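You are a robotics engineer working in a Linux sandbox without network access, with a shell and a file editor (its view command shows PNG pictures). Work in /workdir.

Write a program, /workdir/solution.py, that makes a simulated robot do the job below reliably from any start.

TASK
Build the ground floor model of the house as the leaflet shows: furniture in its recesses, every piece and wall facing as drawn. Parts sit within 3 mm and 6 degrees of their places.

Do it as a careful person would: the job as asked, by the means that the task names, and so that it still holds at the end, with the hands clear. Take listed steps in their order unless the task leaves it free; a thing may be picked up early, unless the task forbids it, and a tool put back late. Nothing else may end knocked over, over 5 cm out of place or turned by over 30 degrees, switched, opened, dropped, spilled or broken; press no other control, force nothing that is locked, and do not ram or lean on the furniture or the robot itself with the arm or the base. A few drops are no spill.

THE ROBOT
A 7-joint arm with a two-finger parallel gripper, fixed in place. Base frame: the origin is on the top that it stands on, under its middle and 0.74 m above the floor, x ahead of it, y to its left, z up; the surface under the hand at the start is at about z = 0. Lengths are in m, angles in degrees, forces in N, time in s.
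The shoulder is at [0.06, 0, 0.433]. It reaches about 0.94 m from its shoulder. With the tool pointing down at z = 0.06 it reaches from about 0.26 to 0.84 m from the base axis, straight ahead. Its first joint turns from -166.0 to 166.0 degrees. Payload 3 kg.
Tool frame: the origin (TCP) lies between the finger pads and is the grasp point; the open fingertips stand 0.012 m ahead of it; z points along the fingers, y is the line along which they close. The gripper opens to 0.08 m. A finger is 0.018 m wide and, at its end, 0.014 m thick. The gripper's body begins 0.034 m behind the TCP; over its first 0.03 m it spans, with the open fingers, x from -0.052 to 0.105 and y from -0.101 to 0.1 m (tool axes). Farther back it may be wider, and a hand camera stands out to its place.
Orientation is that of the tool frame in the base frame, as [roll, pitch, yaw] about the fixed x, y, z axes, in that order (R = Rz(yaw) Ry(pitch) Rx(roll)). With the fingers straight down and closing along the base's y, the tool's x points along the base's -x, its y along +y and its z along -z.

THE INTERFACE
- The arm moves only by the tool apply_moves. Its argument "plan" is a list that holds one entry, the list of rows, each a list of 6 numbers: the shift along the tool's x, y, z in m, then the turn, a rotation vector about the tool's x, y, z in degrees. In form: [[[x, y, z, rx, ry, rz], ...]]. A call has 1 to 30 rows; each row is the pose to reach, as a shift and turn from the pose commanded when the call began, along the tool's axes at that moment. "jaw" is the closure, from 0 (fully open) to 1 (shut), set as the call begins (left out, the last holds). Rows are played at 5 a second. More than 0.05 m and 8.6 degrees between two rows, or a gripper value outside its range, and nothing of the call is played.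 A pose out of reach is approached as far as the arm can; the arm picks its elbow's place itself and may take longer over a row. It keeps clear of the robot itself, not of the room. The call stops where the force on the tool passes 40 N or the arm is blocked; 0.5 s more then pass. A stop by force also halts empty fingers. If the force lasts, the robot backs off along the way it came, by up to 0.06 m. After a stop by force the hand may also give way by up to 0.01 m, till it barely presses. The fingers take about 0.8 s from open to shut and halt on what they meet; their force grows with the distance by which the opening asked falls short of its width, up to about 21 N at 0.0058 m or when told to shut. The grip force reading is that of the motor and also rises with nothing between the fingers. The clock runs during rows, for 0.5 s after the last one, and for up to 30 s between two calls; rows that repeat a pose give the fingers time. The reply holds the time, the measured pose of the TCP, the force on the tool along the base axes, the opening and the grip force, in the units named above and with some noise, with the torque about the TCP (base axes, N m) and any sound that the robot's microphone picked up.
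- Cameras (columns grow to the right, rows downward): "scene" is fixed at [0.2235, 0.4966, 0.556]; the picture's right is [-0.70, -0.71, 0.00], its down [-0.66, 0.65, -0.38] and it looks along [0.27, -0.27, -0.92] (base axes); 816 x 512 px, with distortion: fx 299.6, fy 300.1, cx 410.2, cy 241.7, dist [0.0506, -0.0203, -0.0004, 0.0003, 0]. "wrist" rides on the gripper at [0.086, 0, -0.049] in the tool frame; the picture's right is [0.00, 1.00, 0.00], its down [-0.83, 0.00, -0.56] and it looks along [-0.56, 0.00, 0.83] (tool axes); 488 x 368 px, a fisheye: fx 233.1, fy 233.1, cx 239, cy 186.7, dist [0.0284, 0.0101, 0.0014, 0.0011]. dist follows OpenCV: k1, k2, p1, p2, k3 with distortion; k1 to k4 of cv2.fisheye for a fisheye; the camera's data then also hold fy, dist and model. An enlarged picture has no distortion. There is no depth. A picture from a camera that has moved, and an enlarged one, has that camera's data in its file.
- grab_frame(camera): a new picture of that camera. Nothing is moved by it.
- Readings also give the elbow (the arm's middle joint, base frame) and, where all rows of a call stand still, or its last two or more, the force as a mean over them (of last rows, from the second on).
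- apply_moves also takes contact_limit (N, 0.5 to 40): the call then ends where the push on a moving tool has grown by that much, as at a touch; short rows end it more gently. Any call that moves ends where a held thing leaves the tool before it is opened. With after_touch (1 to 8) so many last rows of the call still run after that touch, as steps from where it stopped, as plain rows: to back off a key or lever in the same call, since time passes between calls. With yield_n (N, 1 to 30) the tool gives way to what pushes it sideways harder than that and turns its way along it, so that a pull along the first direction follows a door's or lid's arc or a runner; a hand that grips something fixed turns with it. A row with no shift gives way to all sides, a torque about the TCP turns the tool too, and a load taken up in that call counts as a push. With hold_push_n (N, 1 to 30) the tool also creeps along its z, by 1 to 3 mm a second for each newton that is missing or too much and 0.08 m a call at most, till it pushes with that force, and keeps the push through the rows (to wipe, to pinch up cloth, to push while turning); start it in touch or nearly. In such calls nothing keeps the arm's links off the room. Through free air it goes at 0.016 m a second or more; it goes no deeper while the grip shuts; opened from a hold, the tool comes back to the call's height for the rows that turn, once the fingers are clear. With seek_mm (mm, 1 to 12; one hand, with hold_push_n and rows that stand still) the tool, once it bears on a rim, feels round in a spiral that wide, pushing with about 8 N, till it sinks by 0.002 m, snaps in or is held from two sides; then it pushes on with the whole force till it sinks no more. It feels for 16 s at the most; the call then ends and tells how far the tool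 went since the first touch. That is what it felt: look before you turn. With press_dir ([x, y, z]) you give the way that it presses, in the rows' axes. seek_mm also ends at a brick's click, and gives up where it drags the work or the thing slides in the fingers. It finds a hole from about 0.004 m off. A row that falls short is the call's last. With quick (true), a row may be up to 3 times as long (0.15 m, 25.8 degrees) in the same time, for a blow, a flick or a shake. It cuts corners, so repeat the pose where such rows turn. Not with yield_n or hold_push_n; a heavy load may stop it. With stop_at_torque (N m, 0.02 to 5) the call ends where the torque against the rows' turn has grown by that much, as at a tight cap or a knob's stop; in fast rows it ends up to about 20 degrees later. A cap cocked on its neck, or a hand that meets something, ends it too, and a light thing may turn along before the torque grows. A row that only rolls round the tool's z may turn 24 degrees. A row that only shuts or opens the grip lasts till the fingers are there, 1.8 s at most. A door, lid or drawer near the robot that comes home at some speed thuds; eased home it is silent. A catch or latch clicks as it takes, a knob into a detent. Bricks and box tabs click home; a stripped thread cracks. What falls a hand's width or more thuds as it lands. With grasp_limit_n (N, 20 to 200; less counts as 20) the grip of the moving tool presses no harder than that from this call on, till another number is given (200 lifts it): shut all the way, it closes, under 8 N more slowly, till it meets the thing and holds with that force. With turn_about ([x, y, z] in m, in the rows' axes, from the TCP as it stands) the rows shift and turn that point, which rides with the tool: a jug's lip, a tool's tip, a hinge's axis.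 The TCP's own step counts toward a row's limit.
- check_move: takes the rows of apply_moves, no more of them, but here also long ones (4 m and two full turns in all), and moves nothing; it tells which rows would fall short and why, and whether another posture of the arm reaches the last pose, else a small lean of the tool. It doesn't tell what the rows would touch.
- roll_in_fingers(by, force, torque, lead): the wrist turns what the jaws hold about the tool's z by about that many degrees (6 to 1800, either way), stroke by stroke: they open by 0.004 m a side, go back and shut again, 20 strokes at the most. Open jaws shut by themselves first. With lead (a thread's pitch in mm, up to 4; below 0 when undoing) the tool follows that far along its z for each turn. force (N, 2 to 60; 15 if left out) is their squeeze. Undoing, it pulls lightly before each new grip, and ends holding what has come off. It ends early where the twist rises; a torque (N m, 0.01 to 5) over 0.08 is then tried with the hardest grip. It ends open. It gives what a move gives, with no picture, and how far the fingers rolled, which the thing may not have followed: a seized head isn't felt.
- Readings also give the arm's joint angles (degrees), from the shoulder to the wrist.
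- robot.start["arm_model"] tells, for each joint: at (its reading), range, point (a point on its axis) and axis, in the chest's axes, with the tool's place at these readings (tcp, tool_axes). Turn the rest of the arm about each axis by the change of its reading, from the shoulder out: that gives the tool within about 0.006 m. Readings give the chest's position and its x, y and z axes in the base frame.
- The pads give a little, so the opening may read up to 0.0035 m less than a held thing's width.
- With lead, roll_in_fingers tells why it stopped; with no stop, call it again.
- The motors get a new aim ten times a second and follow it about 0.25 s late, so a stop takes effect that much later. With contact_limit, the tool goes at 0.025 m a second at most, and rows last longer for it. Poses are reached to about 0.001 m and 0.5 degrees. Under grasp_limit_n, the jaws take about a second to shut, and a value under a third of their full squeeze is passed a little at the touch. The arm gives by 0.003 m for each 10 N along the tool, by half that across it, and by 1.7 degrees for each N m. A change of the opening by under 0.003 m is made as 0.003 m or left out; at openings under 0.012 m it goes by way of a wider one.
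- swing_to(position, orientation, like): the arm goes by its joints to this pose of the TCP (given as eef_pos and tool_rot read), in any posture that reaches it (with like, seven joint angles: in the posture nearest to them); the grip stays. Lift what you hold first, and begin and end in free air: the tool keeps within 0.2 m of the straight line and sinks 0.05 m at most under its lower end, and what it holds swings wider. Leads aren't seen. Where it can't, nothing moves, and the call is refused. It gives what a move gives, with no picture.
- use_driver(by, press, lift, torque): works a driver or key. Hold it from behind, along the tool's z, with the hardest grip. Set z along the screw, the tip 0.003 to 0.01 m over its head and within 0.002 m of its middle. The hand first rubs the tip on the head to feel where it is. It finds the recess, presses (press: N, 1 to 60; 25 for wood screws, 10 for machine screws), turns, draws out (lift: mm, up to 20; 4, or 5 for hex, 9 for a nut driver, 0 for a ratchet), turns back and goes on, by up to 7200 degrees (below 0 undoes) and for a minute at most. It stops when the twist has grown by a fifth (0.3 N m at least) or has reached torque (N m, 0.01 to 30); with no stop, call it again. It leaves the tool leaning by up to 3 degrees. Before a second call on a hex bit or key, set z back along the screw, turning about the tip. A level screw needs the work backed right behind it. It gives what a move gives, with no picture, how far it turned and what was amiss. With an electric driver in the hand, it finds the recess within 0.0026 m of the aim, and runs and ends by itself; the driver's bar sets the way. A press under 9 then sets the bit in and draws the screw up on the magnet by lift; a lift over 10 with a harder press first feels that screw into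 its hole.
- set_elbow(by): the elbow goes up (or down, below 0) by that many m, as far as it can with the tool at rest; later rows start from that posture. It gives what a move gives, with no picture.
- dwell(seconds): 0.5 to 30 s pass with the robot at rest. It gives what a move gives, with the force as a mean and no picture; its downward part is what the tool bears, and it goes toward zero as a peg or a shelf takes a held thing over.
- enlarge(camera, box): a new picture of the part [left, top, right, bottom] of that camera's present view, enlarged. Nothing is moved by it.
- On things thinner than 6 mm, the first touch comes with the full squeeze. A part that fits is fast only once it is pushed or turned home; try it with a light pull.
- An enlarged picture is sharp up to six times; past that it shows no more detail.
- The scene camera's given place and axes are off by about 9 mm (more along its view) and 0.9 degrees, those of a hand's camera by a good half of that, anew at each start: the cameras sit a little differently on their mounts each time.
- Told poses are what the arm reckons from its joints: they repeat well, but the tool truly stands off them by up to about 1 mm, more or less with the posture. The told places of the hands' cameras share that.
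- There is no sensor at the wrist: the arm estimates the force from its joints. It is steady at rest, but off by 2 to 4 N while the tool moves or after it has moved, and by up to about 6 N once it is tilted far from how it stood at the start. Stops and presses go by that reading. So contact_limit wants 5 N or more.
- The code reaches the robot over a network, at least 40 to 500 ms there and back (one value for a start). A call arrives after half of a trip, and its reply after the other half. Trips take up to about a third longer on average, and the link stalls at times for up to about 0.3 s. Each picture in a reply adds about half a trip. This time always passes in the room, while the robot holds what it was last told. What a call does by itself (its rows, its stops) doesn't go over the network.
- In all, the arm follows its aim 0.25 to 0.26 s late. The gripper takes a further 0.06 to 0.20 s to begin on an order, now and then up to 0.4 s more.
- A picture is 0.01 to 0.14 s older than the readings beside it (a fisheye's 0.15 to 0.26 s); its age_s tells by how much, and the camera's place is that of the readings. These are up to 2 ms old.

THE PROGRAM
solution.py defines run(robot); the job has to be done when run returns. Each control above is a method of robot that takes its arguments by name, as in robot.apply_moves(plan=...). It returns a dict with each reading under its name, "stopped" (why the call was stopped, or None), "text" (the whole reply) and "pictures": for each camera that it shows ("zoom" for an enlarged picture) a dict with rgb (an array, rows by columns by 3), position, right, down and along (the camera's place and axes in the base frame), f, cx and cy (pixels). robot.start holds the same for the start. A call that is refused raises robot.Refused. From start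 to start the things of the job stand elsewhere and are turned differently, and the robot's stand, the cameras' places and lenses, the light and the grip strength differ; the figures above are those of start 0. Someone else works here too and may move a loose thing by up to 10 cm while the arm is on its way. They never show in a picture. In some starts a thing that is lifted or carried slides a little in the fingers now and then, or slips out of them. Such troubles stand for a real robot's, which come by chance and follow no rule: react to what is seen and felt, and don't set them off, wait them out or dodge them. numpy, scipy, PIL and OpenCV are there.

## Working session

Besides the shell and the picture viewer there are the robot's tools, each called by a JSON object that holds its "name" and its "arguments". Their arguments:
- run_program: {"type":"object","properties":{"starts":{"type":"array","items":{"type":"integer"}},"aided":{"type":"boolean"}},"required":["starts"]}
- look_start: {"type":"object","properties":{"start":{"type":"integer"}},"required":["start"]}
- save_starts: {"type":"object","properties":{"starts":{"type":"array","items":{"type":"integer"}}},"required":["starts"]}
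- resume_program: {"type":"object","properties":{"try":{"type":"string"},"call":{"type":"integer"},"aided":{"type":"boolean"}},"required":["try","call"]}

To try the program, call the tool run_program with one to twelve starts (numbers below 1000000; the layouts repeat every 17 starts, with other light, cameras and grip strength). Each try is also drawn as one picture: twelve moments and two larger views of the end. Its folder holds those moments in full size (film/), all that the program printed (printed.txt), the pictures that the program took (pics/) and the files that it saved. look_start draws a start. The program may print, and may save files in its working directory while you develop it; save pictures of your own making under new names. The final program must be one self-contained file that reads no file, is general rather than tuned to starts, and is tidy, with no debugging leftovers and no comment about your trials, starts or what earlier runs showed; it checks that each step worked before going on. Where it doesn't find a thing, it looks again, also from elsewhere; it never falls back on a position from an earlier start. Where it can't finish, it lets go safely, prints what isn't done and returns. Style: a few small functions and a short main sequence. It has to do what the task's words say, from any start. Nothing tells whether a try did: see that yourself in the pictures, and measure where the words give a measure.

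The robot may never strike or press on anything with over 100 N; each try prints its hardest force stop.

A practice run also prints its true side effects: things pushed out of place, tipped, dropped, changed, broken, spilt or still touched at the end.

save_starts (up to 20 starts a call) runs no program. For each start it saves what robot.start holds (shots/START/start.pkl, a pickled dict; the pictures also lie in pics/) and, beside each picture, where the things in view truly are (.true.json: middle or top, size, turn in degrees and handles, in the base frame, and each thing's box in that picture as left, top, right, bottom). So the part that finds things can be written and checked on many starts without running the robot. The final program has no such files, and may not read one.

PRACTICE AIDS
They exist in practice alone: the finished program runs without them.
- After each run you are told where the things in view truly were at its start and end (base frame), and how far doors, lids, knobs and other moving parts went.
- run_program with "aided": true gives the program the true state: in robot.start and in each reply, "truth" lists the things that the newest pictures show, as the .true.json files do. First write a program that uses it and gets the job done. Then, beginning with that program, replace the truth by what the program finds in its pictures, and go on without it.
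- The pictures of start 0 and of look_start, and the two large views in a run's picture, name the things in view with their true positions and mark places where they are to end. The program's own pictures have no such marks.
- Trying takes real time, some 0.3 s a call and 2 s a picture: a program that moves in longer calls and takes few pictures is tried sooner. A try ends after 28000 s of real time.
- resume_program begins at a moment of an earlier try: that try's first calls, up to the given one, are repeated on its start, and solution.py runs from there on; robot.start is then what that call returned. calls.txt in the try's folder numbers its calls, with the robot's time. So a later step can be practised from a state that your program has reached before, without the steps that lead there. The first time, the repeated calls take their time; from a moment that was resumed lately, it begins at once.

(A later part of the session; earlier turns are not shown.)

```bash
cd /workdir && cat src/50_bench.py src/60_finding.py
```

```text
# ---------------------------------------------------------------- the bench

class Bench:
    """The arm and what it knows of the things round it.

    `held` is the part in the hand and `hold` its pose in the tool frame; `placed` are the parts in the house;
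    `views` are close pictures of parts that have not been touched since; `fallen` are parts that have slipped out;
    `failed` are, for each part, the grips with which a step did not work.
    """

    def __init__(self, robot):
        self.arm, self.poses, self.views, self.tries = Arm(robot), {}, {}, collections.Counter()
        self.taken, self.placed, self.fallen, self.failed = set(), set(), set(), collections.defaultdict(list)
        self.held = self.hold = self.plan = None

    def forget(self, name):
        self.poses.pop(name, None)
        self.views.pop(name, None)
        self.placed.discard(name)

    def known(self, *but):
        return [(SHAPES[name], T) for name, T in self.poses.items() if name not in (*but, self.held)]

    def blocks(self, *but):
        """Boxes of all that can hide a thing, but for the named things."""
        found = [STAND] + [T @ shape.boxes for shape, T in self.known(*but)]
        if self.held and self.held not in but:
            found.append(padded(self.arm.pose @ self.hold @ SHAPES[self.held].boxes, 0.0025))
        return np.concatenate(found)

    def house(self):
        """The shape of the base with the walls that are in it, and the boxes of all else."""
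        walls = tuple(name for name in PLACES if name in self.placed and 'wall' in name)
        return house(walls), self.blocks('base', *walls)

    def obstacles(self, *but):
        """Boxes of all that is to be kept clear of, but for the named things and the held one."""
        found = [TABLE_TOP, STAND]
        for name, T in self.poses.items():
            if name == 'leaflet':
                found += [T @ BEHIND_LEAFLET, level(T) @ ROOM_WALL]
            elif name not in (*but, self.held):
                found.append(T @ (SHAPES[name].hull if name == 'base' or 'wall' in name else SHAPES[name].boxes))
        return np.concatenate(found)

    def move_base(self, T):
        shift = T @ inv(self.poses.get('base', T))
        self.poses.update({name: shift @ self.poses[name] for name in self.placed & set(self.poses)}, base=T)

    def gaps(self, joints):
        """How far each piece of the arm and the hand, and the load, keep from everything at these joint angles."""
        hand = boxes(*HAND, *fingers(self.arm.opening))
        if self.held:
            hand = np.concatenate([hand, self.hold @ SHAPES[self.held].hull])
        pieces = np.concatenate([self.arm.links(joints)[0][:, None] @ hand, self.arm.limbs(joints)], 1)
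        return clearance(pieces.reshape(-1, 1, 4, 4), self.obstacles()).reshape(len(joints), -1)

    def route(self, joints):
        """A clear way to these joint angles: straight in the joints, else higher up, else by detours."""
        arm = self.arm
        ends = np.array([arm.joints, joints])
        tools, end_gaps = arm.links(ends)[0], self.gaps(ends).min(0)
        for attempt, margin in enumerate(np.linspace(0.022, 0.005, 120)):
            shifts = RANDOM.uniform(-0.13, 0.13, (2, 3)) * (attempt > 3)
            shifts[:, 2] = np.maximum((0, 0.17, 0.24, 0.34 * (attempt > 16))[attempt % 4] - tools[:, 2, 3], 0)
            over, spare = arm.solve(frame(shifts) @ tools, ends)
            stops = [ends[0], *over, ends[1]]
            way = np.vstack([np.linspace(a, b, int(abs(b - a).max() / 3.5) + 2)[1:] for a, b in zip(stops, stops[1:])
                             if abs(b - a).max() > 0.5] + [ends[1:]])
            if spare.min() > -1 and (self.gaps(way) >= np.minimum(margin, end_gaps - 0.002)).all():
                return way
        return None

    def travel(self, goal):
        """Takes the tool to this pose by a clear way; tells whether there is one."""
        joints, spare = self.arm.solve(goal[None])
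        way = self.route(joints[0]) if spare[0] > 0 else None
        if way is None:
            return False
        if not self.arm.move([*self.arm.links(way)[0][:-1], goal], step=0.048):
            raise Trouble('the arm was stopped on its way')
        if self.gaps(joints).min() > 0.029:
            self.arm.settle_elbow(joints[0])
        return True

    def look(self, target, radius, distance, heading=None, steepness=60, at=None, unlike=()):
        """A picture of a ball round the target, from about this distance, heading and angle above the table.

        Views in which the thing `at` is hidden or, if a wall, end on, or that are like the views `unlike`, are avoided.
        """
        headings, slopes, lengths, aims, rolls = grid(
            np.arange(-180, 180, 15), np.arange(40, 91, 10), [1, 1.3, 1.7], [0, -18, 18], [0, -45, 45]).T
        eyes = frame(target) @ turned('z', headings + 90) @ turned('x', 90 + slopes) @ frame(np.outer(lengths, [0, 0, -distance]))
        goals = eyes @ turned('z', rolls) @ turned('x', aims) @ inv(CAMERA)
        cost = abs(slopes - steepness) * 1.5 + 60 * (lengths - 1) + abs(aims) / 2 + abs(rolls) / 2
        if heading is not None:
            cost += abs((headings - heading + 180) % 360 - 180)
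        if at and 'wall' in at:
            cost += 150 * (eyes[:, :3, 2] @ self.poses[at][:3, 0]) ** 2
        for view in unlike:
            cost += 500 * np.maximum(0, eyes[:, :3, 2] @ unit(target - view.eye) - 0.5) ** 2
        for batch in np.array_split(np.argsort(cost), 6):
            joints, spare = self.arm.solve(goals[batch])
            cost[batch] += abs(joints - self.arm.joints).max(1) / 8 + abs(joints[:, 4]) / 4
            batch = batch[(spare > 5) & (self.gaps(joints).min(1) > 0.025)]
            if at:
                points, others = apply(self.poses[at], SHAPES[at].corners), self.blocks(at)
                cost[batch] += [150 * hidden(points, eye, others).mean() for eye in eyes[batch, :3, 3]]
            for i in batch[np.argsort(cost[batch])][:8]:
                if self.travel(goals[i]):
                    return self.arm.picture(target + radius * np.r_[eyes[i, :3, :2].T, -eyes[i, :3, :2].T])
        raise Trouble('there is no place to look from')


# ---------------------------------------------------------------- finding things

def spots(step):
    """Places on the table within the arm's reach."""
    places = grid(np.arange(-0.4, 1, step), np.arange(-0.9, 0.9, step), [0])
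    reach = norm(places[:, :2] - SHOULDER[:2], axis=1)
    return places[(reach > 0.1) & (reach < 0.92)]


def bearing_of(place):
    return np.degrees(np.arctan2(*(place - SHOULDER)[1::-1]))


def overlook(bench, reach, bearing):
    """A picture from high up of the table round this place; places near the robot are seen from outside."""
    place = apply(turned('z', bearing), np.array([reach, 0, 0])) + SHOULDER * [1, 1, 0]
    return bench.look(place, 0.27, 0.5, bearing + 180 * (reach < 0.4), 60 if reach > 0.6 else 70)


def find_large(shape, views, known, lean=0):
    """The pose of a large thing that stands flat on the table, or None."""
    poses = combined(frame(spots(0.025)), turned('z', np.arange(0, 360, 10)), turned('x', lean))
    poses = search(shape, poses, views, known, (13, 13, 0, 0, 0, 5))[0]
    blocks = np.concatenate([STAND] + [T @ other.boxes for other, T in known])
    guesses = [*poses[:4], *poses[0] @ frame(grid(np.arange(-0.04, 0.041, 0.008), [0], [0]))] if len(poses) else []
    T, quality = best_fit(shape, guesses, views, blocks, (7, 5, 3, 2, 2), (10, 10, 2, 1, 0.3, 3))
    return T if quality > 0.35 else None


def find_base(bench):
    first = bearing_of(bench.poses['base'][:3, 3]) if 'base' in bench.poses else 35
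    for turn in (0, -30, 30, -70, 70, -110):
        view = overlook(bench, 0.45, first + turn)
        T = find_large(bench.house()[0], [view], [])
        if T is not None:
            return bench.move_base(T)
    raise Trouble('the base is not to be seen')


def calibrate(bench, wide_views):
    """Finds the camera's true seat and colour cast, and the base's exact pose, from all round the base."""
    (shape, blocks), lens, T = bench.house(), bench.arm.lens, bench.poses['base']
    top, bearing = apply(T, shape.faces[abs(shape.faces[:, 2] - 0.018) < 1e-4]), bearing_of(T[:3, 3])
    near = [bench.look(top.mean(0), 0.15, 0.28, bearing + turn, steepness)
            for turn, steepness in ((180, 70), (-90, 50), (0, 85), (90, 60))]
    views = near + [view for view in wide_views if view.sees(top).mean() > 0.7]
    for reaches in ((30, 20, 12, 7, 5, 3, 2), (7, 5, 3, 2, 2), (3, 2, 2)):
        guesses = T @ frame(grid(*[[0, -0.008, 0.008][:3 if reaches[0] > 10 else 1]] * 2, [0]))
        T, misfit = lens.calibrate(views, np.array([best_fit(shape, guesses, [view], blocks, reaches)[0] for view in views]))
    if misfit > 3:
        raise Trouble('the pictures of the base do not agree')
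    bench.move_base(T)
    tones = [view.tones(view.pixels(top[view.sees(top, bench.blocks('base')), None]))[:, 0] for view in near]
    lens.cast = np.median(np.vstack(tones), 0)


def find_fixtures(bench, views):
    """Finds the leaflet and the boards, and with these the walls in their holders."""
    known = [(SHAPES[name], bench.poses[name]) for name in ('base', *bench.placed) if name in bench.poses]
    for name in ('leaflet', *RACKS):
        walls = tuple(wall for wall in RACKS.get(name, ()) if wall not in bench.taken)
        shape = rack(name, walls) if walls else SHAPES[name]
        T = find_large(shape, views, known, -27 if name == 'leaflet' else 0)
        if T is None:
            raise Trouble(f'the {name} is not to be seen')
        known.append((shape, T))
        bench.poses.update({wall: T @ frame((0, RACKS[name][wall] * MM, 0.008)) for wall in walls}, **{name: T})


def settler(bench, name):
    """A function that lets poses of the part down on the table, the boards or the base; if it fell, also on other things."""
    shape, cell = SHAPES[name], 0.002
    feet = np.r_[shape.corners[(shape.corners @ sphere(40).T).argmax(0)], shape.edges[::len(shape.edges) // 12]]
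    layers = [(np.unique(feet, axis=0), np.concatenate([bench.poses[flat] @ boxes(SHAPES[flat].blocks[0][1:]) for flat in (*RACKS, 'base')]))]
    if name in bench.fallen:
        layers.append((shape.edges[np.unique(shape.edges // 0.012, axis=0, return_index=True)[1]], bench.blocks(name, 'leaflet')[len(STAND):]))
    grounds = np.zeros((len(layers), 1000, 1000), 'f4')
    for ground, (_, blocks) in zip(grounds, layers):
        for corners in sorted(apply(blocks, CUBE), key=lambda corners: corners[:, 2].max()):
            cv2.fillConvexPoly(ground, cv2.convexHull(np.int32(corners[:, :2] / cell + 500)), corners[:, 2].max())

    @in_batches(5000)
    def settle(poses):
        lifts = []
        for ground, (feet, _) in zip(grounds, layers):
            points = apply(np.float32(poses), np.float32(feet))
            x, y = np.clip(points[..., :2] / cell + 500, 0, 999).astype(np.int16).T
            lifts.append((ground[y, x].T - points[..., 2]).max(1))
        higher = lifts[-1] > lifts[0] + 0.003
        poses = np.r_[poses, poses[higher]]
        poses[:, 2, 3] += np.r_[lifts[0], lifts[-1][higher]]
        return poses
    return settle


def attitudes(name):
    """The ways in which the part may be turned when it is at rest."""
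    if 'wall' in name:
        return combined(turned('z', np.arange(0, 360, 10)), turned('x', [0, 45, 90, -45, -90]))
    return combined(turned('z', np.arange(0, 360, 20)), RESTS)


def twins(name, T):
    """The poses in which the part looks just as it does in this one."""
    return T @ turned('z', [0, 180] if name in SYMMETRIC else [0])


def recognise(bench, name, views):
    """How the part lies near its last pose: the pose, its score and the score of the next best reading."""
    shape, T, blocks = SHAPES[name], bench.poses[name], bench.blocks(name)
    turns = np.r_[frame(turn=[turn_of(T)]), attitudes(name), frame(turn=Rotation.random(800, 0).as_rotvec(degrees=True))]
    poses = combined(frame(apply(T, shape.middle) + grid(*[np.arange(-2, 3) * 0.007] * 2, [0])), turns, frame(-shape.middle))
    found = search(shape, poses, views, bench.known(name), (4, 4, 0, 8, 8, 8), settler(bench, name), 40)[0]
    flips = [Q for Q in combined(turned('z', [0, 90, 180, 270]), RESTS) if abs(abs(Q[:3, :3]) @ shape.size - shape.size).max() < 0.006]
    any_way_up = 'wall' not in name or name in bench.fallen

    def judged(guesses):
        fits = [fit(shape, guess, views, blocks)[0] for guess in guesses]
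        return [(pose, evidence(shape, pose, views, blocks) * (any_way_up or pose[2, 2] > -0.7)) for pose in fits]
    readings = judged([T, *found[:5]])
    readings += judged(max(readings, key=lambda r: r[1])[0] @ frame(shape.middle) @ np.array(flips) @ frame(-shape.middle))
    best, score = max(readings, key=lambda r: r[1])
    alike = twins(name, best)
    return alike[shape.gap(alike, T).argmin()], score, max([s for pose, s in readings if shape.gap(alike, pose).min() > 0.008], default=0)


def inspect(bench, name):
    """Looks at the part from several sides till it is plain how it lies; tells whether it is there at all."""
    shape, views = SHAPES[name], []
    radius = norm(shape.size) / 2 + 0.025
    for least, enough in ((0, 1), (0.15, 0.36), (0.2, 0.25), (0.2, 0.25), (0.2, 0.2)):
        views.append(bench.look(apply(bench.poses[name], shape.middle), radius, max(0.2, 2 * radius), None, 55, name, views))
        if least:
            bench.poses[name], score, rival = recognise(bench, name, views)
            if score < least:
                bench.forget(name)
                return False
            if score > enough and rival < 0.92 * score:
                break
    bench.views[name] = views
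    return True


def find_part(bench, name, views, places):
    """Searches those of the places where the pictures show edges of no known thing; tells whether the part is found."""
    shape, known, busy = SHAPES[name], bench.known(name), np.zeros(len(places))
    for view in views:
        clues, covered = view.clues(known)
        edginess = (clues[:8].sum(0) / 255 + 3 / 255 * ('wall' in name) * clues[8 + shape.tints[0]]) * ~covered
        edginess, u = cv2.blur(edginess, (21, 21)), np.float32(view.pixels(places + [0, 0, 0.02]))
        busy = np.maximum(busy, cv2.remap(edginess, u[None], None, cv2.INTER_NEAREST)[0])
    free = clearance(frame(places + [0, 0, 0.015])[:, None] @ boxes((-1, 1) * 3), STAND) > 0.005
    leaflet = apply(inv(bench.poses['leaflet']), places)
    places = places[(busy > 0.45) & free & ((leaflet[:, 1] < 0) | (abs(leaflet[:, 0]) > 0.25))]
    for _ in range(3):
        poses = combined(frame(places), attitudes(name), frame(-shape.middle))
        if len(poses):
            bench.poses[name] = search(shape, poses, views, known, (6, 6, 0, 6, 6, 10), settler(bench, name))[0][0]
            places = places[norm((places - apply(bench.poses[name], shape.middle))[:, :2], axis=1) > 0.025]
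            if inspect(bench, name):
                return True
    return False


def round_the_kit(bench, margin):
    """Places within this margin of the base and the boards."""
    places = spots(0.012)
    outside = [abs(apply(inv(bench.poses[name]), places)) - SHAPES[name].size / 2 for name in ('base', *RACKS)]
    return places[np.max(outside, 2).min(0) < margin]


def find_again(bench, name, place):
    """Searches round the place where the part was; tells whether it is found."""
    views, places, place = [], spots(0.012), place * [1, 1, 0]
    bench.forget(name)
    for _ in range(2):
        views.append(bench.look(place, 0.17, 0.36, None, 65, unlike=views))
    return find_part(bench, name, views, places[norm((places - place)[:, :2], axis=1) < 0.15])


def survey(bench):
    """Finds the base, the fixtures and the parts that are not accounted for."""
    find_base(bench)
    bearing = bearing_of(bench.poses['base'][:3, 3])
    stations = (0.45, 10), (0.67, -30), (0.67, 0), (0.67, 30), (0.3, 55), (0.3, 0), (0.3, -55)
    views = [overlook(bench, reach, bearing + turn) for reach, turn in stations]
    find_fixtures(bench, views)
    calibrate(bench, views)
    find_fixtures(bench, views)
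    missing = [name for name in SEARCH_ORDER if name not in bench.poses]
    for margin, stations in ((0.13, ()), (0.25, ((0.55, 45), (0.5, 20), (0.5, -20), (0.55, -45), (0.3, -25), (0.3, 25), (0.3, 85)))):
        views += [overlook(bench, reach, bearing + turn) for reach, turn in stations if missing]
        missing = [name for name in missing if not find_part(bench, name, views, round_the_kit(bench, margin))]
```

```bash
cd /workdir && cat src/70_gripping.py
```

```text
# ---------------------------------------------------------------- choosing a grip

UP, HOVER, SHUT, TIGHT, LEAN = np.array([0, 0, 1.0]), 0.08, 0.002, 0.0007, 1.5
# A grip's `entry` and `pose` are those of the tool, seen from the part, before and after the fingers have closed.
Grip = collections.namedtuple('Grip', 'entry pose width opening area middle')
Plan = collections.namedtuple('Plan', 'cost grip goal final way_in way_up way_out', defaults=[np.inf] + [None] * 6)


def relief_of(shape, axis, start, end):
    """A function that tells, for points, how far the shape's slice between start and end reaches both ways along the axis."""
    others, cell = [a for a in range(3) if a != axis], 0.5 * MM
    origin = shape.middle - shape.size / 2 - 0.06
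    relief = np.full((2, *((shape.size[others] + 0.12) / cell).astype(int) + 2), -1.0)
    for low, high in zip(shape.low, shape.high):
        (u0, v0), (u1, v1) = (np.round((corner - origin)[others] / cell).astype(int) for corner in (low, high))
        if min(high[axis], end) > max(low[axis], start) + 1e-6:
            relief[:, u0:u1, v0:v1] = np.maximum(relief[:, u0:u1, v0:v1], [[[min(high[axis], end)]], [[-max(low[axis], start)]]])
    return lambda points: relief[(slice(None), *((points - origin)[..., others] / cell).astype(int).transpose(2, 0, 1))]


def grips_across(shape, axis, start=-1, end=1):
    """Grips that close along this axis on a slice of the shape, in batches. Their area is what both pads touch."""
    relief = relief_of(shape, axis, start, end)
    beside = relief_of(shape, axis, start - 0.016, start), relief_of(shape, axis, end, end + 0.016)
    finger = grid(np.arange(-10, 11, 2), [0], np.arange(-33, 14, 2)) * MM
    pad = (abs(finger[:, 0]) < 0.009) & (abs(finger[:, 2] - 0.002) < 0.01)
    steps = np.select([shape.size < 0.01, shape.size > 0.15], [0.001, 0.006], 0.002)
    counts = ((shape.size / 2 + 0.012) / steps).astype(int) * (np.arange(3) != axis)
    places = shape.middle + grid(*[np.arange(-n, n + 1) for n in counts]) * steps
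    for turn in frame(turn=[(0, 0, -90), (0, 0, 0), (90, 0, 0)][axis]) @ turned('y', np.arange(0, 360, 7.5)):
        points = places[:, None] + apply(turn, finger)
        faces = relief(points)
        outer = faces.max(2)
        touch = (faces > outer[..., None] - 1.2 * MM).all(0) & pad
        width, count = outer.sum(0), touch.sum(1)
        fine = (width > 0.004) & (width < 0.07) & (count >= 5)
        fine[fine] = np.max([other(points[fine])[0] for other in beside], (0, 2)) < -0.5
        poses, middles = frame(places[fine]) @ turn, (points * touch[..., None]).sum(1)[fine] / count[fine, None]
        poses[:, axis, 3] = middles[:, axis] = (outer[0] - outer[1])[fine] / 2
        for roll in turned('z', [0, 180]):
            yield Grip(*[poses @ roll] * 2, width[fine], width[fine] + 0.007, count[fine] * 4 * MM ** 2, middles)


@functools.lru_cache(1)
def grips_of(name):
    """Grips across the whole part and, on a wall, with a finger in a door or window; these can stand a fallen wall up."""
    shape = SHAPES[name]
    openings = [np.multiply(span, MM) for colour, *span in shape.blocks if not colour and span[1] - span[0] > 20]
    jambs = [-1, *[x for span in openings for x in span[:2]], 1]
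    slices = {(axis, -1, 1) for axis in range(3)} | {(0, *pair) for pair in zip(jambs[::2], jambs[1::2])}
    slices |= {cut for span in openings for cut in ((2, -1, span[4]), (2, span[5], 1))}
    return Grip(*map(np.concatenate, zip(*[part for cut in sorted(slices) for part in grips_across(shape, *cut)])))


def skewed(grips, T):
    """Grips that come in askew, so that the part at T turns on the table as the fingers close."""
    skew = RANDOM.choice([-45, -35, -25, -15, 15, 25, 35, 45], len(grips.width))
    opening = (grips.width + 0.018 * np.sin(np.radians(abs(skew)))) / np.cos(np.radians(skew)) + 0.009
    poses = frame(grips.middle, np.outer(skew, T[2, :3])) @ frame(-grips.middle) @ grips.pose
    skewed_grips = grips._replace(entry=poses, opening=np.ceil(opening * 500) / 500, area=grips.area * 4 / abs(skew))
    return Grip(*(values[opening < 0.078] for values in skewed_grips))


def hands_at(tools, openings):
    hands = {opening: boxes(*HAND, *fingers(opening)) for opening in set(openings)}
    return tools[:, None] @ np.reshape([hands[opening] for opening in openings], (-1, len(HAND) + 6, 4, 4))


def posture_cost(bench, tools, obstacles):
    """How strained the arm is with the tool in these poses; infinite where it can't be there."""
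    joints, spare = bench.arm.solve(tools)
    clear = clearance(bench.arm.limbs(joints), obstacles, 0.007) > 0.006
    return np.where(clear & (spare > 3), 15 / np.maximum(spare, 3) + abs(joints[:, 4]) / 40, np.inf)


def awkwardness(bench, name, tools, openings):
    """A cost for having the open hand round the part in these poses."""
    obstacles, cost = bench.obstacles(name), np.full(len(tools), np.inf)
    gaps = clearance(hands_at(tools, openings), obstacles, 0.006)
    fine = gaps > TIGHT
    if fine.any():
        cost[fine] = 0.012 / gaps[fine] - 2 + posture_cost(bench, tools[fine], obstacles)
    return cost


def free_way(bench, name, T, tool, opening, loaded):
    """The best straight way for the tool from the part at T into free air, with the part or without; or None."""
    part, others = T @ SHAPES[name].boxes, bench.obstacles(name)
    usual = UP if loaded else -tool[:3, 2]
    for ways in (usual[None], WAYS[WAYS[:, 2] > 0.25]):
        shifts = frame(ways[:, None] * np.array([[6], [14], [24], [36], [50]]) * MM).reshape(-1, 1, 4, 4)
        gaps = clearance(shifts @ hands_at(tool[None], [opening]), others if loaded else np.r_[others, part], 0.006)
        if loaded:
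            gaps = np.minimum(gaps, clearance(shifts @ part, others, 0.006) - clearance(part[None], others, 0) + 0.003)
        gaps = gaps.reshape(len(ways), -1).min(1)
        cost = 4 * norm(ways - usual, axis=1) + 0.012 / np.maximum(gaps, MM) + posture_cost(bench, frame(ways * 0.05) @ tool, others)
        cost[gaps < TIGHT] = np.inf
        if np.isfinite(cost.min()):
            return ways[cost.argmin()] * 0.05
    return None


def grip_costs(shape, grips, T, goal, final):
    """A cost for each grip by how firm it is and how far it leans; infinite if it would take the hand into the table."""
    tools = T @ grips.entry, goal @ grips.pose
    taking, leaving = np.degrees(np.arccos(np.clip([-tool[:, 2, 2] for tool in tools], -1, 1)))
    hand = boxes(*HAND, *fingers(0.01))[:, :3].transpose(1, 0, 2).reshape(3, -1)
    heights = [(tool[:, 2, :3] @ hand).reshape(len(tool), -1, 4) for tool in tools]
    lowest = np.min([tool[:, 2, 3] + (h[..., 3] - abs(h[..., :3]).sum(2)).min(1) for tool, h in zip(tools, heights)], 0)
    lever = norm(((grips.middle - shape.middle) @ goal[:3, :3].T)[:, :2], axis=1)
    reach = (shape.middle - grips.pose[:, :3, 3]) * grips.pose[:, :3, 0] + abs(grips.pose[:, :3, 0]) * shape.size / 2
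    unseen = np.maximum(0, reach.sum(1) - CAMERA[0, 3])
    firmness = 400 * MM ** 2 / grips.area + norm(grips.middle - grips.pose[:, :3, 3], axis=1) / 0.004 + lever / 0.01
    low = ((shape.middle - grips.pose[:, :3, 3]) @ goal[:3, :3].T)[:, 2] / 0.03
    lean = (taking / 30) ** 2 + (leaving / 8 + (leaving / 30) ** 2 + unseen / 0.004 if final else 5 + (leaving / 40) ** 2)
    firmness += 3 * final * np.maximum(firmness - 10, 0)
    return np.where((np.maximum(taking, leaving) < 80) & (lowest > 0.5 * MM), firmness + low + lean, np.inf)


def best_plan(bench, name, T, grips, goals, final=False, best=Plan()):
    """Improves on the best plan so far for the part at T. The goals are all at one height and the same way up."""
    shape = SHAPES[name]
    if not len(goals) or best.cost < 3:
        return best
    cost = np.concatenate([grip_costs(shape, Grip(*(values[i:i + 20000] for values in grips)), T, goals[0], final)
                           for i in range(0, len(grips.width), 20000)])
    cost += RANDOM.uniform(0, 0.01 + bench.tries[name] / 4, len(cost))
    for pose in bench.failed[name]:
        cost += 4 * ((grips.pose[:, :3, :3] * pose[:3, :3]).sum((1, 2)) > 1 + 2 * np.cos(np.radians(12)))
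    order = np.argsort(cost)
    for batch in np.array_split(order, len(order) // 400 + 1):
        batch = batch[cost[batch] < best.cost - 1]
        if not len(batch):
            break
        gaps = clearance(hands_at(grips.entry[batch], grips.opening[batch] + 0.003), shape.boxes, 0.004)
        batch, gaps = batch[gaps > TIGHT], gaps[gaps > TIGHT]
        taking = cost[batch] + 0.012 / gaps - 3 + awkwardness(bench, name, T @ grips.entry[batch], grips.opening[batch])
        kept = np.argsort(taking)[:min((taking < best.cost).sum(), 800 // len(goals))]
        batch, taking = batch[kept], taking[kept]
        total = np.array([taking + awkwardness(bench, name, goal @ grips.pose[batch], grips.opening[batch]) for goal in goals])
        for i in np.argsort(total.min(0))[:12]:
            if total[:, i].min() < best.cost:
                grip, goal = Grip(*(values[batch[i]].copy() for values in grips)), goals[total[:, i].argmin()]
                ways = [free_way(bench, name, pose, pose @ tool, grip.opening, loaded)
                        for pose, tool, loaded in ((T, grip.entry, False), (T, grip.entry, True), (goal, grip.pose, False))]
                if all(way is not None for way in ways) and bench.arm.solve(raised(goal @ grip.pose, HOVER)[None])[1] > 2:
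                    best = Plan(total[:, i].min(), grip, inv(bench.poses['base']) @ goal, final, *ways)
    return best


def parking_places(bench, name, rest):
    """Poses of the part on the open table, resting this way up: for each of twelve headings, the roomiest at an easy reach."""
    shape, leaflet, others, found = SHAPES[name], level(bench.poses['leaflet']), bench.obstacles(name)[1:], []
    places = leaflet @ frame(grid(np.arange(-0.4, 0.41, 0.04), np.arange(-TABLE_DEPTH, -0.1, 0.02), [0]))
    strain = abs(norm(places[:, :2, 3] - SHOULDER[:2], axis=1) - 0.46)
    for turn in turned('z', np.arange(0, 360, 30)) @ rest @ frame(-shape.middle):
        corners = apply(places @ turn @ shape.hull, CUBE)
        poses = raised(places @ turn, -corners[..., 2].min())
        room = np.minimum(clearance(poses[:, None] @ shape.hull, others, 0.12), 2 * (apply(inv(leaflet), corners)[..., 1].min(1) + TABLE_DEPTH))
        best = (strain - 3 * room).argmin()
        found += [poses[best]] * (room[best] > 0.035).item()
    return np.array(found)


def plan_for(bench, name):
    """How to bring the part to its place in the house, or else to a spot from where it gets on better."""
    grips, T, upright = grips_of(name), bench.poses[name], parking_places(bench, name, RESTS[0])
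    places, sides = twins(name, bench.poses['base'] @ PLACES[name]), RESTS[1:5]
    if 'wall' in name:
        places, sides = places[:1], sides[:2]
    best = best_plan(bench, name, T, grips, places, True)
    stages = [(RESTS[0], (places, True, Plan(best.cost - 7))), *[(side, (upright,)) for side in sides]]
    for rest, onward in stages + [(side, None) for side in sides if name in bench.fallen]:
        goals = [goal for goal in parking_places(bench, name, rest) if not onward or best_plan(bench, name, goal, grips, *onward).grip]
        for choice in (grips,) if 'wall' in name else (grips, skewed(grips, T)):
            best = best_plan(bench, name, T, choice, goals, False, best)
        if best.grip:
            break
    return best


def plan_to_park(bench):
    """Changes the plan, so that the held part is set upright on the table."""
    grip, goals = bench.plan.grip, parking_places(bench, bench.held, RESTS[0])
    if not len(goals):
        raise Trouble('there is no room to set it down')
    goal = goals[awkwardness(bench, bench.held, goals @ grip.pose, [grip.opening] * len(goals)).argmin()]
    bench.plan = bench.plan._replace(goal=inv(bench.poses['base']) @ goal, final=False, way_out=-0.05 * (goal @ grip.pose)[:3, 2])
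```

```bash
cd /workdir && cat src/80_placing.py src/90_main.py; cat build; cat /tmp/sub.py
```

```text
# ---------------------------------------------------------------- taking and placing

def close_up(bench, name, *poses):
    """A picture, from where the hand is, of the part in these poses."""
    shape = SHAPES[name]
    return bench.arm.picture(apply(np.array(poses) @ shape.hull[0], CUBE * (1 + 0.03 / shape.size)).reshape(-1, 3))


def approach(bench, name):
    """Brings the hand, opened as wide as is safe, before the part and measures its pose once more."""
    shape, grip, T, views = SHAPES[name], bench.plan.grip, bench.poses[name], bench.views.pop(name)
    openings, way = np.minimum(grip.opening + np.array([0.01, 0.005, 0]), 0.08), np.outer(np.linspace(0, 1, 8), bench.plan.way_in)
    gaps = [clearance(hands_at(frame(way) @ T @ grip.entry, [opening] * len(way)), np.r_[bench.obstacles(name)[1:], T @ shape.boxes], 0.004).min()
            for opening in openings]
    bench.arm.grip(openings[(gaps > np.max(gaps) - 1e-5).argmax()])
    if not bench.travel(frame(bench.plan.way_in) @ T @ grip.entry):
        raise Trouble('there is no way to it')
    view, blocks = close_up(bench, name, T), bench.blocks(name)
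    seen, quality = fit(shape, T, [view], blocks, (14, 10, 7, 5, 3, 2), (2, 2, 2, 2, 2, 2))
    due, found = apply(np.array([T, seen]), grip.middle[None])[:, 0] - view.eye
    in_view = len(view.edges(shape, T, blocks)[0]) > 0.15 * len(shape.edges)
    if in_view and (quality < 0.25 or norm(np.cross(unit(due), found)) > 0.004):
        raise Trouble('it has moved')
    bench.poses[name] = fit(shape, T, [view, *views], blocks, (7, 5, 3, 2), (1, 1, 1, 1, 1, 1))[0]


def lift(bench):
    """Lifts the held part clear; if it does not come free, sets it back."""
    arm, start, way = bench.arm, bench.arm.pose, bench.plan.way_up
    arm.move([raised(start, 0.011 if 'wall' in bench.held else 0.003), frame(way) @ start], step=0.008)
    if arm.opening < SHUT:
        raise Trouble('the hand is empty')
    if arm.pose[2, 3] < start[2, 3] + way[2] / 2:
        arm.move(start, step=0.005, contact_limit=6)
        bench.held = None


def take(bench, name):
    """Grips the part as planned and lifts it."""
    approach(bench, name)
    arm, grip, before, opening = bench.arm, bench.plan.grip, bench.arm.pose, bench.arm.opening
    arm.move(bench.poses[name] @ grip.entry, step=0.005, contact_limit=8)
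    off = inv(bench.poses[name] @ grip.entry) @ arm.pose
    if norm(off[:3, 3]) < 0.003:
        arm.grip(0)
        bench.taken.add(name)
        if abs(arm.opening - grip.width) < 0.0045:
            bench.held, bench.hold = name, inv(grip.pose @ frame(off[:3, 3] * [1, 0, 1], turn_of(off) * [0, 1, 0]))
            lift(bench)
    if not bench.held:
        arm.grip(opening)
        arm.move(before, step=0.008)
        raise Trouble('it could not be picked up')


def fit_held(bench, view):
    """Measures how the part sits in the fingers, where it may have slid."""
    arm, shape = bench.arm, SHAPES[bench.held]
    how = [view], bench.blocks(bench.held), (14, 10, 7, 5, 3, 2, 2)
    give = np.r_[1, 1, 1, np.where(abs(bench.hold[1, :3]) > 0.7, 1, 0.3)]
    T, quality = fit(shape, arm.pose @ bench.hold, *how, give)
    if quality < 0.62:
        slides = combined(frame(grid([-5, 0, 5], [0], [-5, 0, 5, 10, 15]) * MM), turned('y', np.arange(-24, 25, 8)))
        slid = best_fit(shape, arm.pose @ slides @ bench.hold, *how, 3 * give)
        T, quality = slid if slid[1] > quality + 0.08 else (T, quality)
    if quality > 0.3:
        bench.hold = inv(arm.pose) @ T
    elif bench.plan.final:
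        raise Trouble('it has slid in the fingers')


def sight(bench):
    """Measures, in one picture, the held part and, if it is to go into the house, the base."""
    if bench.arm.opening < SHUT:
        raise Trouble('the hand is empty')
    view = close_up(bench, bench.held, bench.arm.pose @ bench.hold, bench.poses['base'] @ bench.plan.goal)
    fit_held(bench, view)
    if bench.plan.final:
        shape, blocks = bench.house() if bench.held in RACKS['cross board'] else (SHAPES['base'], bench.blocks('base'))
        T, quality = fit(shape, level(bench.poses['base']), [view], blocks, (10, 7, 5, 3, 2, 2), (3, 3, 0.1, 0.02, 0.02, 1))
        if quality < 0.3:
            raise Trouble('the base has moved')
        bench.move_base(T)


def over_goal(bench, height, lean=0):
    """The tool's pose that has the held part this high over its goal, with one end lowered by this angle."""
    return raised(bench.poses['base'] @ bench.plan.goal @ turned('y', lean), height) @ inv(bench.hold)


def come_down(bench, goal):
    if not bench.arm.move(goal, step=0.005, contact_limit=7):
        raise Trouble('it met something on the way down')


def steer(bench, goal, point):
    """Comes down to this pose, again if need be, till that point of the held part is right over its mark."""
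    arm, tip = bench.arm, apply(bench.hold, point)
    come_down(bench, raised(goal, 0.002))
    for allowed in (0.3, 0.35, 0.4, 0.5):
        way = frame(apply(goal, tip) - apply(arm.pose, tip))
        arm.move([raised(way @ arm.pose, 0.003), way @ arm.pose])
        if norm((apply(goal, tip) - apply(arm.pose, tip))[:2]) < allowed * MM:
            return


def push_home(bench, aside, depth):
    """Lowers the held part into its place, aiming this far to the side of it."""
    steer(bench, aside @ over_goal(bench, depth + 0.002), np.zeros(3))
    bench.arm.move(raised(bench.arm.pose, -depth - 0.004), step=0.0015, contact_limit=6)


def slide_home(bench, aside, end):
    """Dips one end of a long wall into the groove, slides it up to the groove's end, and lets the groove guide the rest."""
    arm, outward = bench.arm, end * bench.poses['base'][:3, 0]
    steer(bench, frame(-0.002 * outward) @ aside @ over_goal(bench, 0.012, LEAN * end), np.array([0.113 * end, 0, 0]))
    if arm.move(raised(arm.pose, -0.0055), step=0.0015, contact_limit=6):
        arm.move(frame(0.0032 * outward) @ arm.pose, step=0.001)
        straight = raised(arm.pose @ bench.hold @ turned('y', -LEAN * end), -0.003) @ inv(bench.hold)
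        arm.move([straight, raised(straight, -0.0055)], step=0.0015, contact_limit=6)


def insert(bench):
    """Lowers the held part till it is seated; where it stays on the rim, again a little to the side."""
    arm, name, base = bench.arm, bench.held, bench.poses['base']
    depth = 0.028 if name in RACKS['cross board'] else SHAPES['base'].size[2] - PLACES[name][2, 3]
    end = np.sign((inv(bench.hold) @ CAMERA)[0, 3]) * (name in RACKS['long board'])
    for x, y in ((0, 0), (1, 0), (-1, 0), (0, 1), (0, -1), (1, 1), (-1, -1), (1, -1), (-1, 1), (2, 0), (-2, 0)):
        come_down(bench, over_goal(bench, depth + 0.005 + 0.003 * abs(end), LEAN * end))
        sight(bench)
        if SHAPES['base'].gap(base, bench.poses['base']) > 0.008:
            raise Trouble('the base has moved')
        aside = frame((bench.poses['base'] @ bench.plan.goal)[:3, :2] @ [x, y] * 0.9 * MM)
        if end:
            slide_home(bench, aside, end)
        else:
            push_home(bench, aside, depth)
        if arm.pose[2, 3] < over_goal(bench, min(0.7 * depth, 0.0033))[2, 3]:
            return
        arm.move(raised(arm.pose, 0.008), step=0.004)
    raise Trouble('it does not go in')


def set_down(bench):
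    """Lowers the held part till it bears on the table."""
    if bench.arm.move(over_goal(bench, 0.015), step=0.005, contact_limit=7):
        sight(bench)
        bench.arm.move([over_goal(bench, 0.006), over_goal(bench, -0.006)], step=0.0015, contact_limit=6)


def put(bench):
    """Brings the held part to its goal, lets go and draws back."""
    arm, plan = bench.arm, bench.plan
    if not bench.travel(over_goal(bench, HOVER)):
        raise Trouble('there is no way to its place')
    sight(bench)
    (insert if plan.final else set_down)(bench)
    if arm.opening < SHUT:
        raise Trouble('the hand is empty')
    bench.fallen.discard(bench.held)
    bench.poses[bench.held], bench.held = bench.poses['base'] @ plan.goal, None
    arm.grip(max(plan.grip.opening, arm.opening + 0.007))
    arm.move([frame(plan.way_out * share) @ arm.pose for share in (0.1, 0.2, 0.3, 0.4, 0.7, 1)])


def is_seated(bench, name, views):
    """Whether these pictures show the part in its place; if so, it counts as placed."""
    shape, T = SHAPES[name], bench.poses[name]
    bench.placed.discard(name)
    if norm(T[:3, 3] - (bench.poses['base'] @ PLACES[name])[:3, 3]) > 0.02:
        return False
    base = fit(SHAPES['base'], bench.poses['base'], views, bench.blocks('base'), (7, 5, 3, 2, 2), (3, 3, 0.5, 0.1, 0.1, 1))[0]
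    guesses = [T] + [raised(T, 0.0035) @ turned('y', lean) for lean in (-2, 2) if 'wall' in name]
    T, quality = best_fit(shape, guesses, views, bench.blocks(name), (10, 7, 5, 3, 2, 2), (2, 2, 2, 2, 2, 2))
    off, corners = inv(twins(name, base @ PLACES[name])) @ T, apply(shape.hull[0], CUBE)
    off = off[norm(turn_of(off), axis=1).argmin()]
    rise = (apply(off, corners) - corners)[:, 2].max() * ('wall' in name)
    if quality > 0.3 and max(norm(off[:3, 3]), rise) < 0.0026 and norm(turn_of(off)) < 4:
        bench.poses[name] = bench.poses['base'] @ PLACES[name]
        bench.views.pop(name, None)
        bench.placed.add(name)
    return name in bench.placed


# ---------------------------------------------------------------- the job

def locate(bench, name):
    """Makes sure that there are close pictures of the part, wherever it now is."""
    if name in bench.poses and name not in bench.views:
        place = apply(bench.poses[name], SHAPES[name].middle)
        if not inspect(bench, name):
            find_again(bench, name, place)
    if name not in bench.views:
        survey(bench)
    if name not in bench.views and not (name in bench.poses and inspect(bench, name)):
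        bench.tries[name] += 4
        raise Trouble('it is not to be found')


def review(bench):
    """Looks the house over; a part that does not show in its place no longer counts as placed."""
    for last in (False, True):
        views, (shape, blocks) = [], bench.house()
        for steepness in (85, 65):
            views.append(bench.look(apply(bench.poses['base'], 0.03 * UP), 0.15, 0.3, None, steepness, unlike=views))
        guesses = bench.poses['base'] @ frame(grid(*[[0, -0.006, 0.006]] * 2, [0]))
        T, quality = best_fit(shape, guesses, views, blocks, (14, 10, 7, 5, 3, 2), (5, 5, 0.5, 0.1, 0.1, 2))
        if quality > 0.6 or last:
            break
        find_base(bench)
    bench.move_base(T)
    for name in sorted(bench.placed):
        is_seated(bench, name, views)


def empty_hand(bench):
    """After a step that did not work: sets the held part on the table or, if it has slipped out, finds it."""
    arm, name = bench.arm, bench.held
    if arm.opening > SHUT:
        arm.move(raised(arm.pose, max(0, 0.1 - (arm.pose @ bench.hold)[2, 3])), step=0.008)
        plan_to_park(bench)
        put(bench)
    else:
        print(f'{name}: it has slipped out of the fingers')
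        bench.held = None
        bench.fallen.add(name)
        find_again(bench, name, arm.pose[:3, 3])


def check(bench, name):
    """Makes sure that the part just let go of is seated; a wall is also seen from the side, where a raised end shows."""
    views = [close_up(bench, name, bench.poses[name])]
    if 'wall' in name:
        views.append(bench.look(apply(bench.poses[name], SHAPES[name].middle), 0.14, 0.28, None, 50, name))
    if not is_seated(bench, name, views):
        raise Trouble('it is not seated')


def carry(bench, name):
    """Moves the part as planned. Unless it merely slipped out, a grip that did not work is less likely to be chosen again."""
    try:
        take(bench, name)
        put(bench)
        if bench.plan.final:
            check(bench, name)
    except Trouble:
        if bench.arm.opening > SHUT or not bench.held:
            bench.failed[name].append(bench.plan.grip.pose)
        raise


def make_room(bench, name):
    """Stands the nearest loose part somewhere else."""
    hull = (bench.poses[name] @ SHAPES[name].hull)[None]
    gap, other = min([(clearance(hull, bench.poses[other] @ SHAPES[other].hull, 0.1)[0], other)
                      for other in missing(bench) if other != name and other in bench.poses], default=(1, None))
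    if gap < 0.07:
        locate(bench, other)
        bench.plan = best_plan(bench, other, bench.poses[other], grips_of(other), parking_places(bench, other, RESTS[0]))
    if not bench.plan.grip:
        raise Trouble('there is no way to take hold of it')
    carry(bench, other)


def install(bench, name):
    """One go at the part: it ends in its place, or where it can be taken better."""
    locate(bench, name)
    if is_seated(bench, name, bench.views[name]):
        return
    bench.plan = plan_for(bench, name)
    if not bench.plan.grip:
        del bench.views[name]
        return make_room(bench, name)
    carry(bench, name)


def missing(bench):
    return [name for name in PLACES if name not in bench.placed]


def build(bench):
    """Puts the parts in, in the leaflet's order. The house is looked over after any mishap, and at the end."""
    doubt = False
    while todo := missing(bench):
        name = bench.held or todo[0]
        if bench.tries[name] > 12:
            raise Trouble(f'the {name} could not be put in')
        try:
            if bench.held:
                empty_hand(bench)
                doubt = True
            else:
                install(bench, name)
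            if doubt and not bench.fallen or not missing(bench):
                review(bench)
                doubt = False
        except (Trouble, bench.arm.robot.Refused) as why:
            print(f'{name}: {why}')
        bench.tries[name] += 1


def let_go(arm):
    """Lowers what the hand holds till it bears on something, opens the hand and draws back."""
    arm.move(raised(arm.pose, -arm.pose[2, 3]), step=0.005, contact_limit=6)
    arm.grip(arm.opening + 0.01)
    arm.move(arm.pose @ frame((0, 0, -0.08)), step=0.01)


def run(robot):
    bench = Bench(robot)
    try:
        survey(bench)
        build(bench)
    except Trouble as why:
        print(f'Stopped: {why}')
        if bench.held:
            let_go(bench.arm)
    print('Not in place: ' + ', '.join(missing(bench)) if missing(bench) else 'The ground floor is built.')
#!/bin/bash
cd /workdir; cat src/*.py > solution.py; cp solution.py dev/sol.py
for h in "$@"; do cat dev/hook_$h.py >> solution.py; done
python3 -c "import ast;ast.parse(open('/workdir/solution.py').read())"
def sub(f,a,b,c=1):
    s=open('/workdir/src/'+f).read(); assert s.count(a)>=1,(f,a); open('/workdir/src/'+f,'w').write(s.replace(a,b) if c==0 else s.replace(a,b,c))
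```

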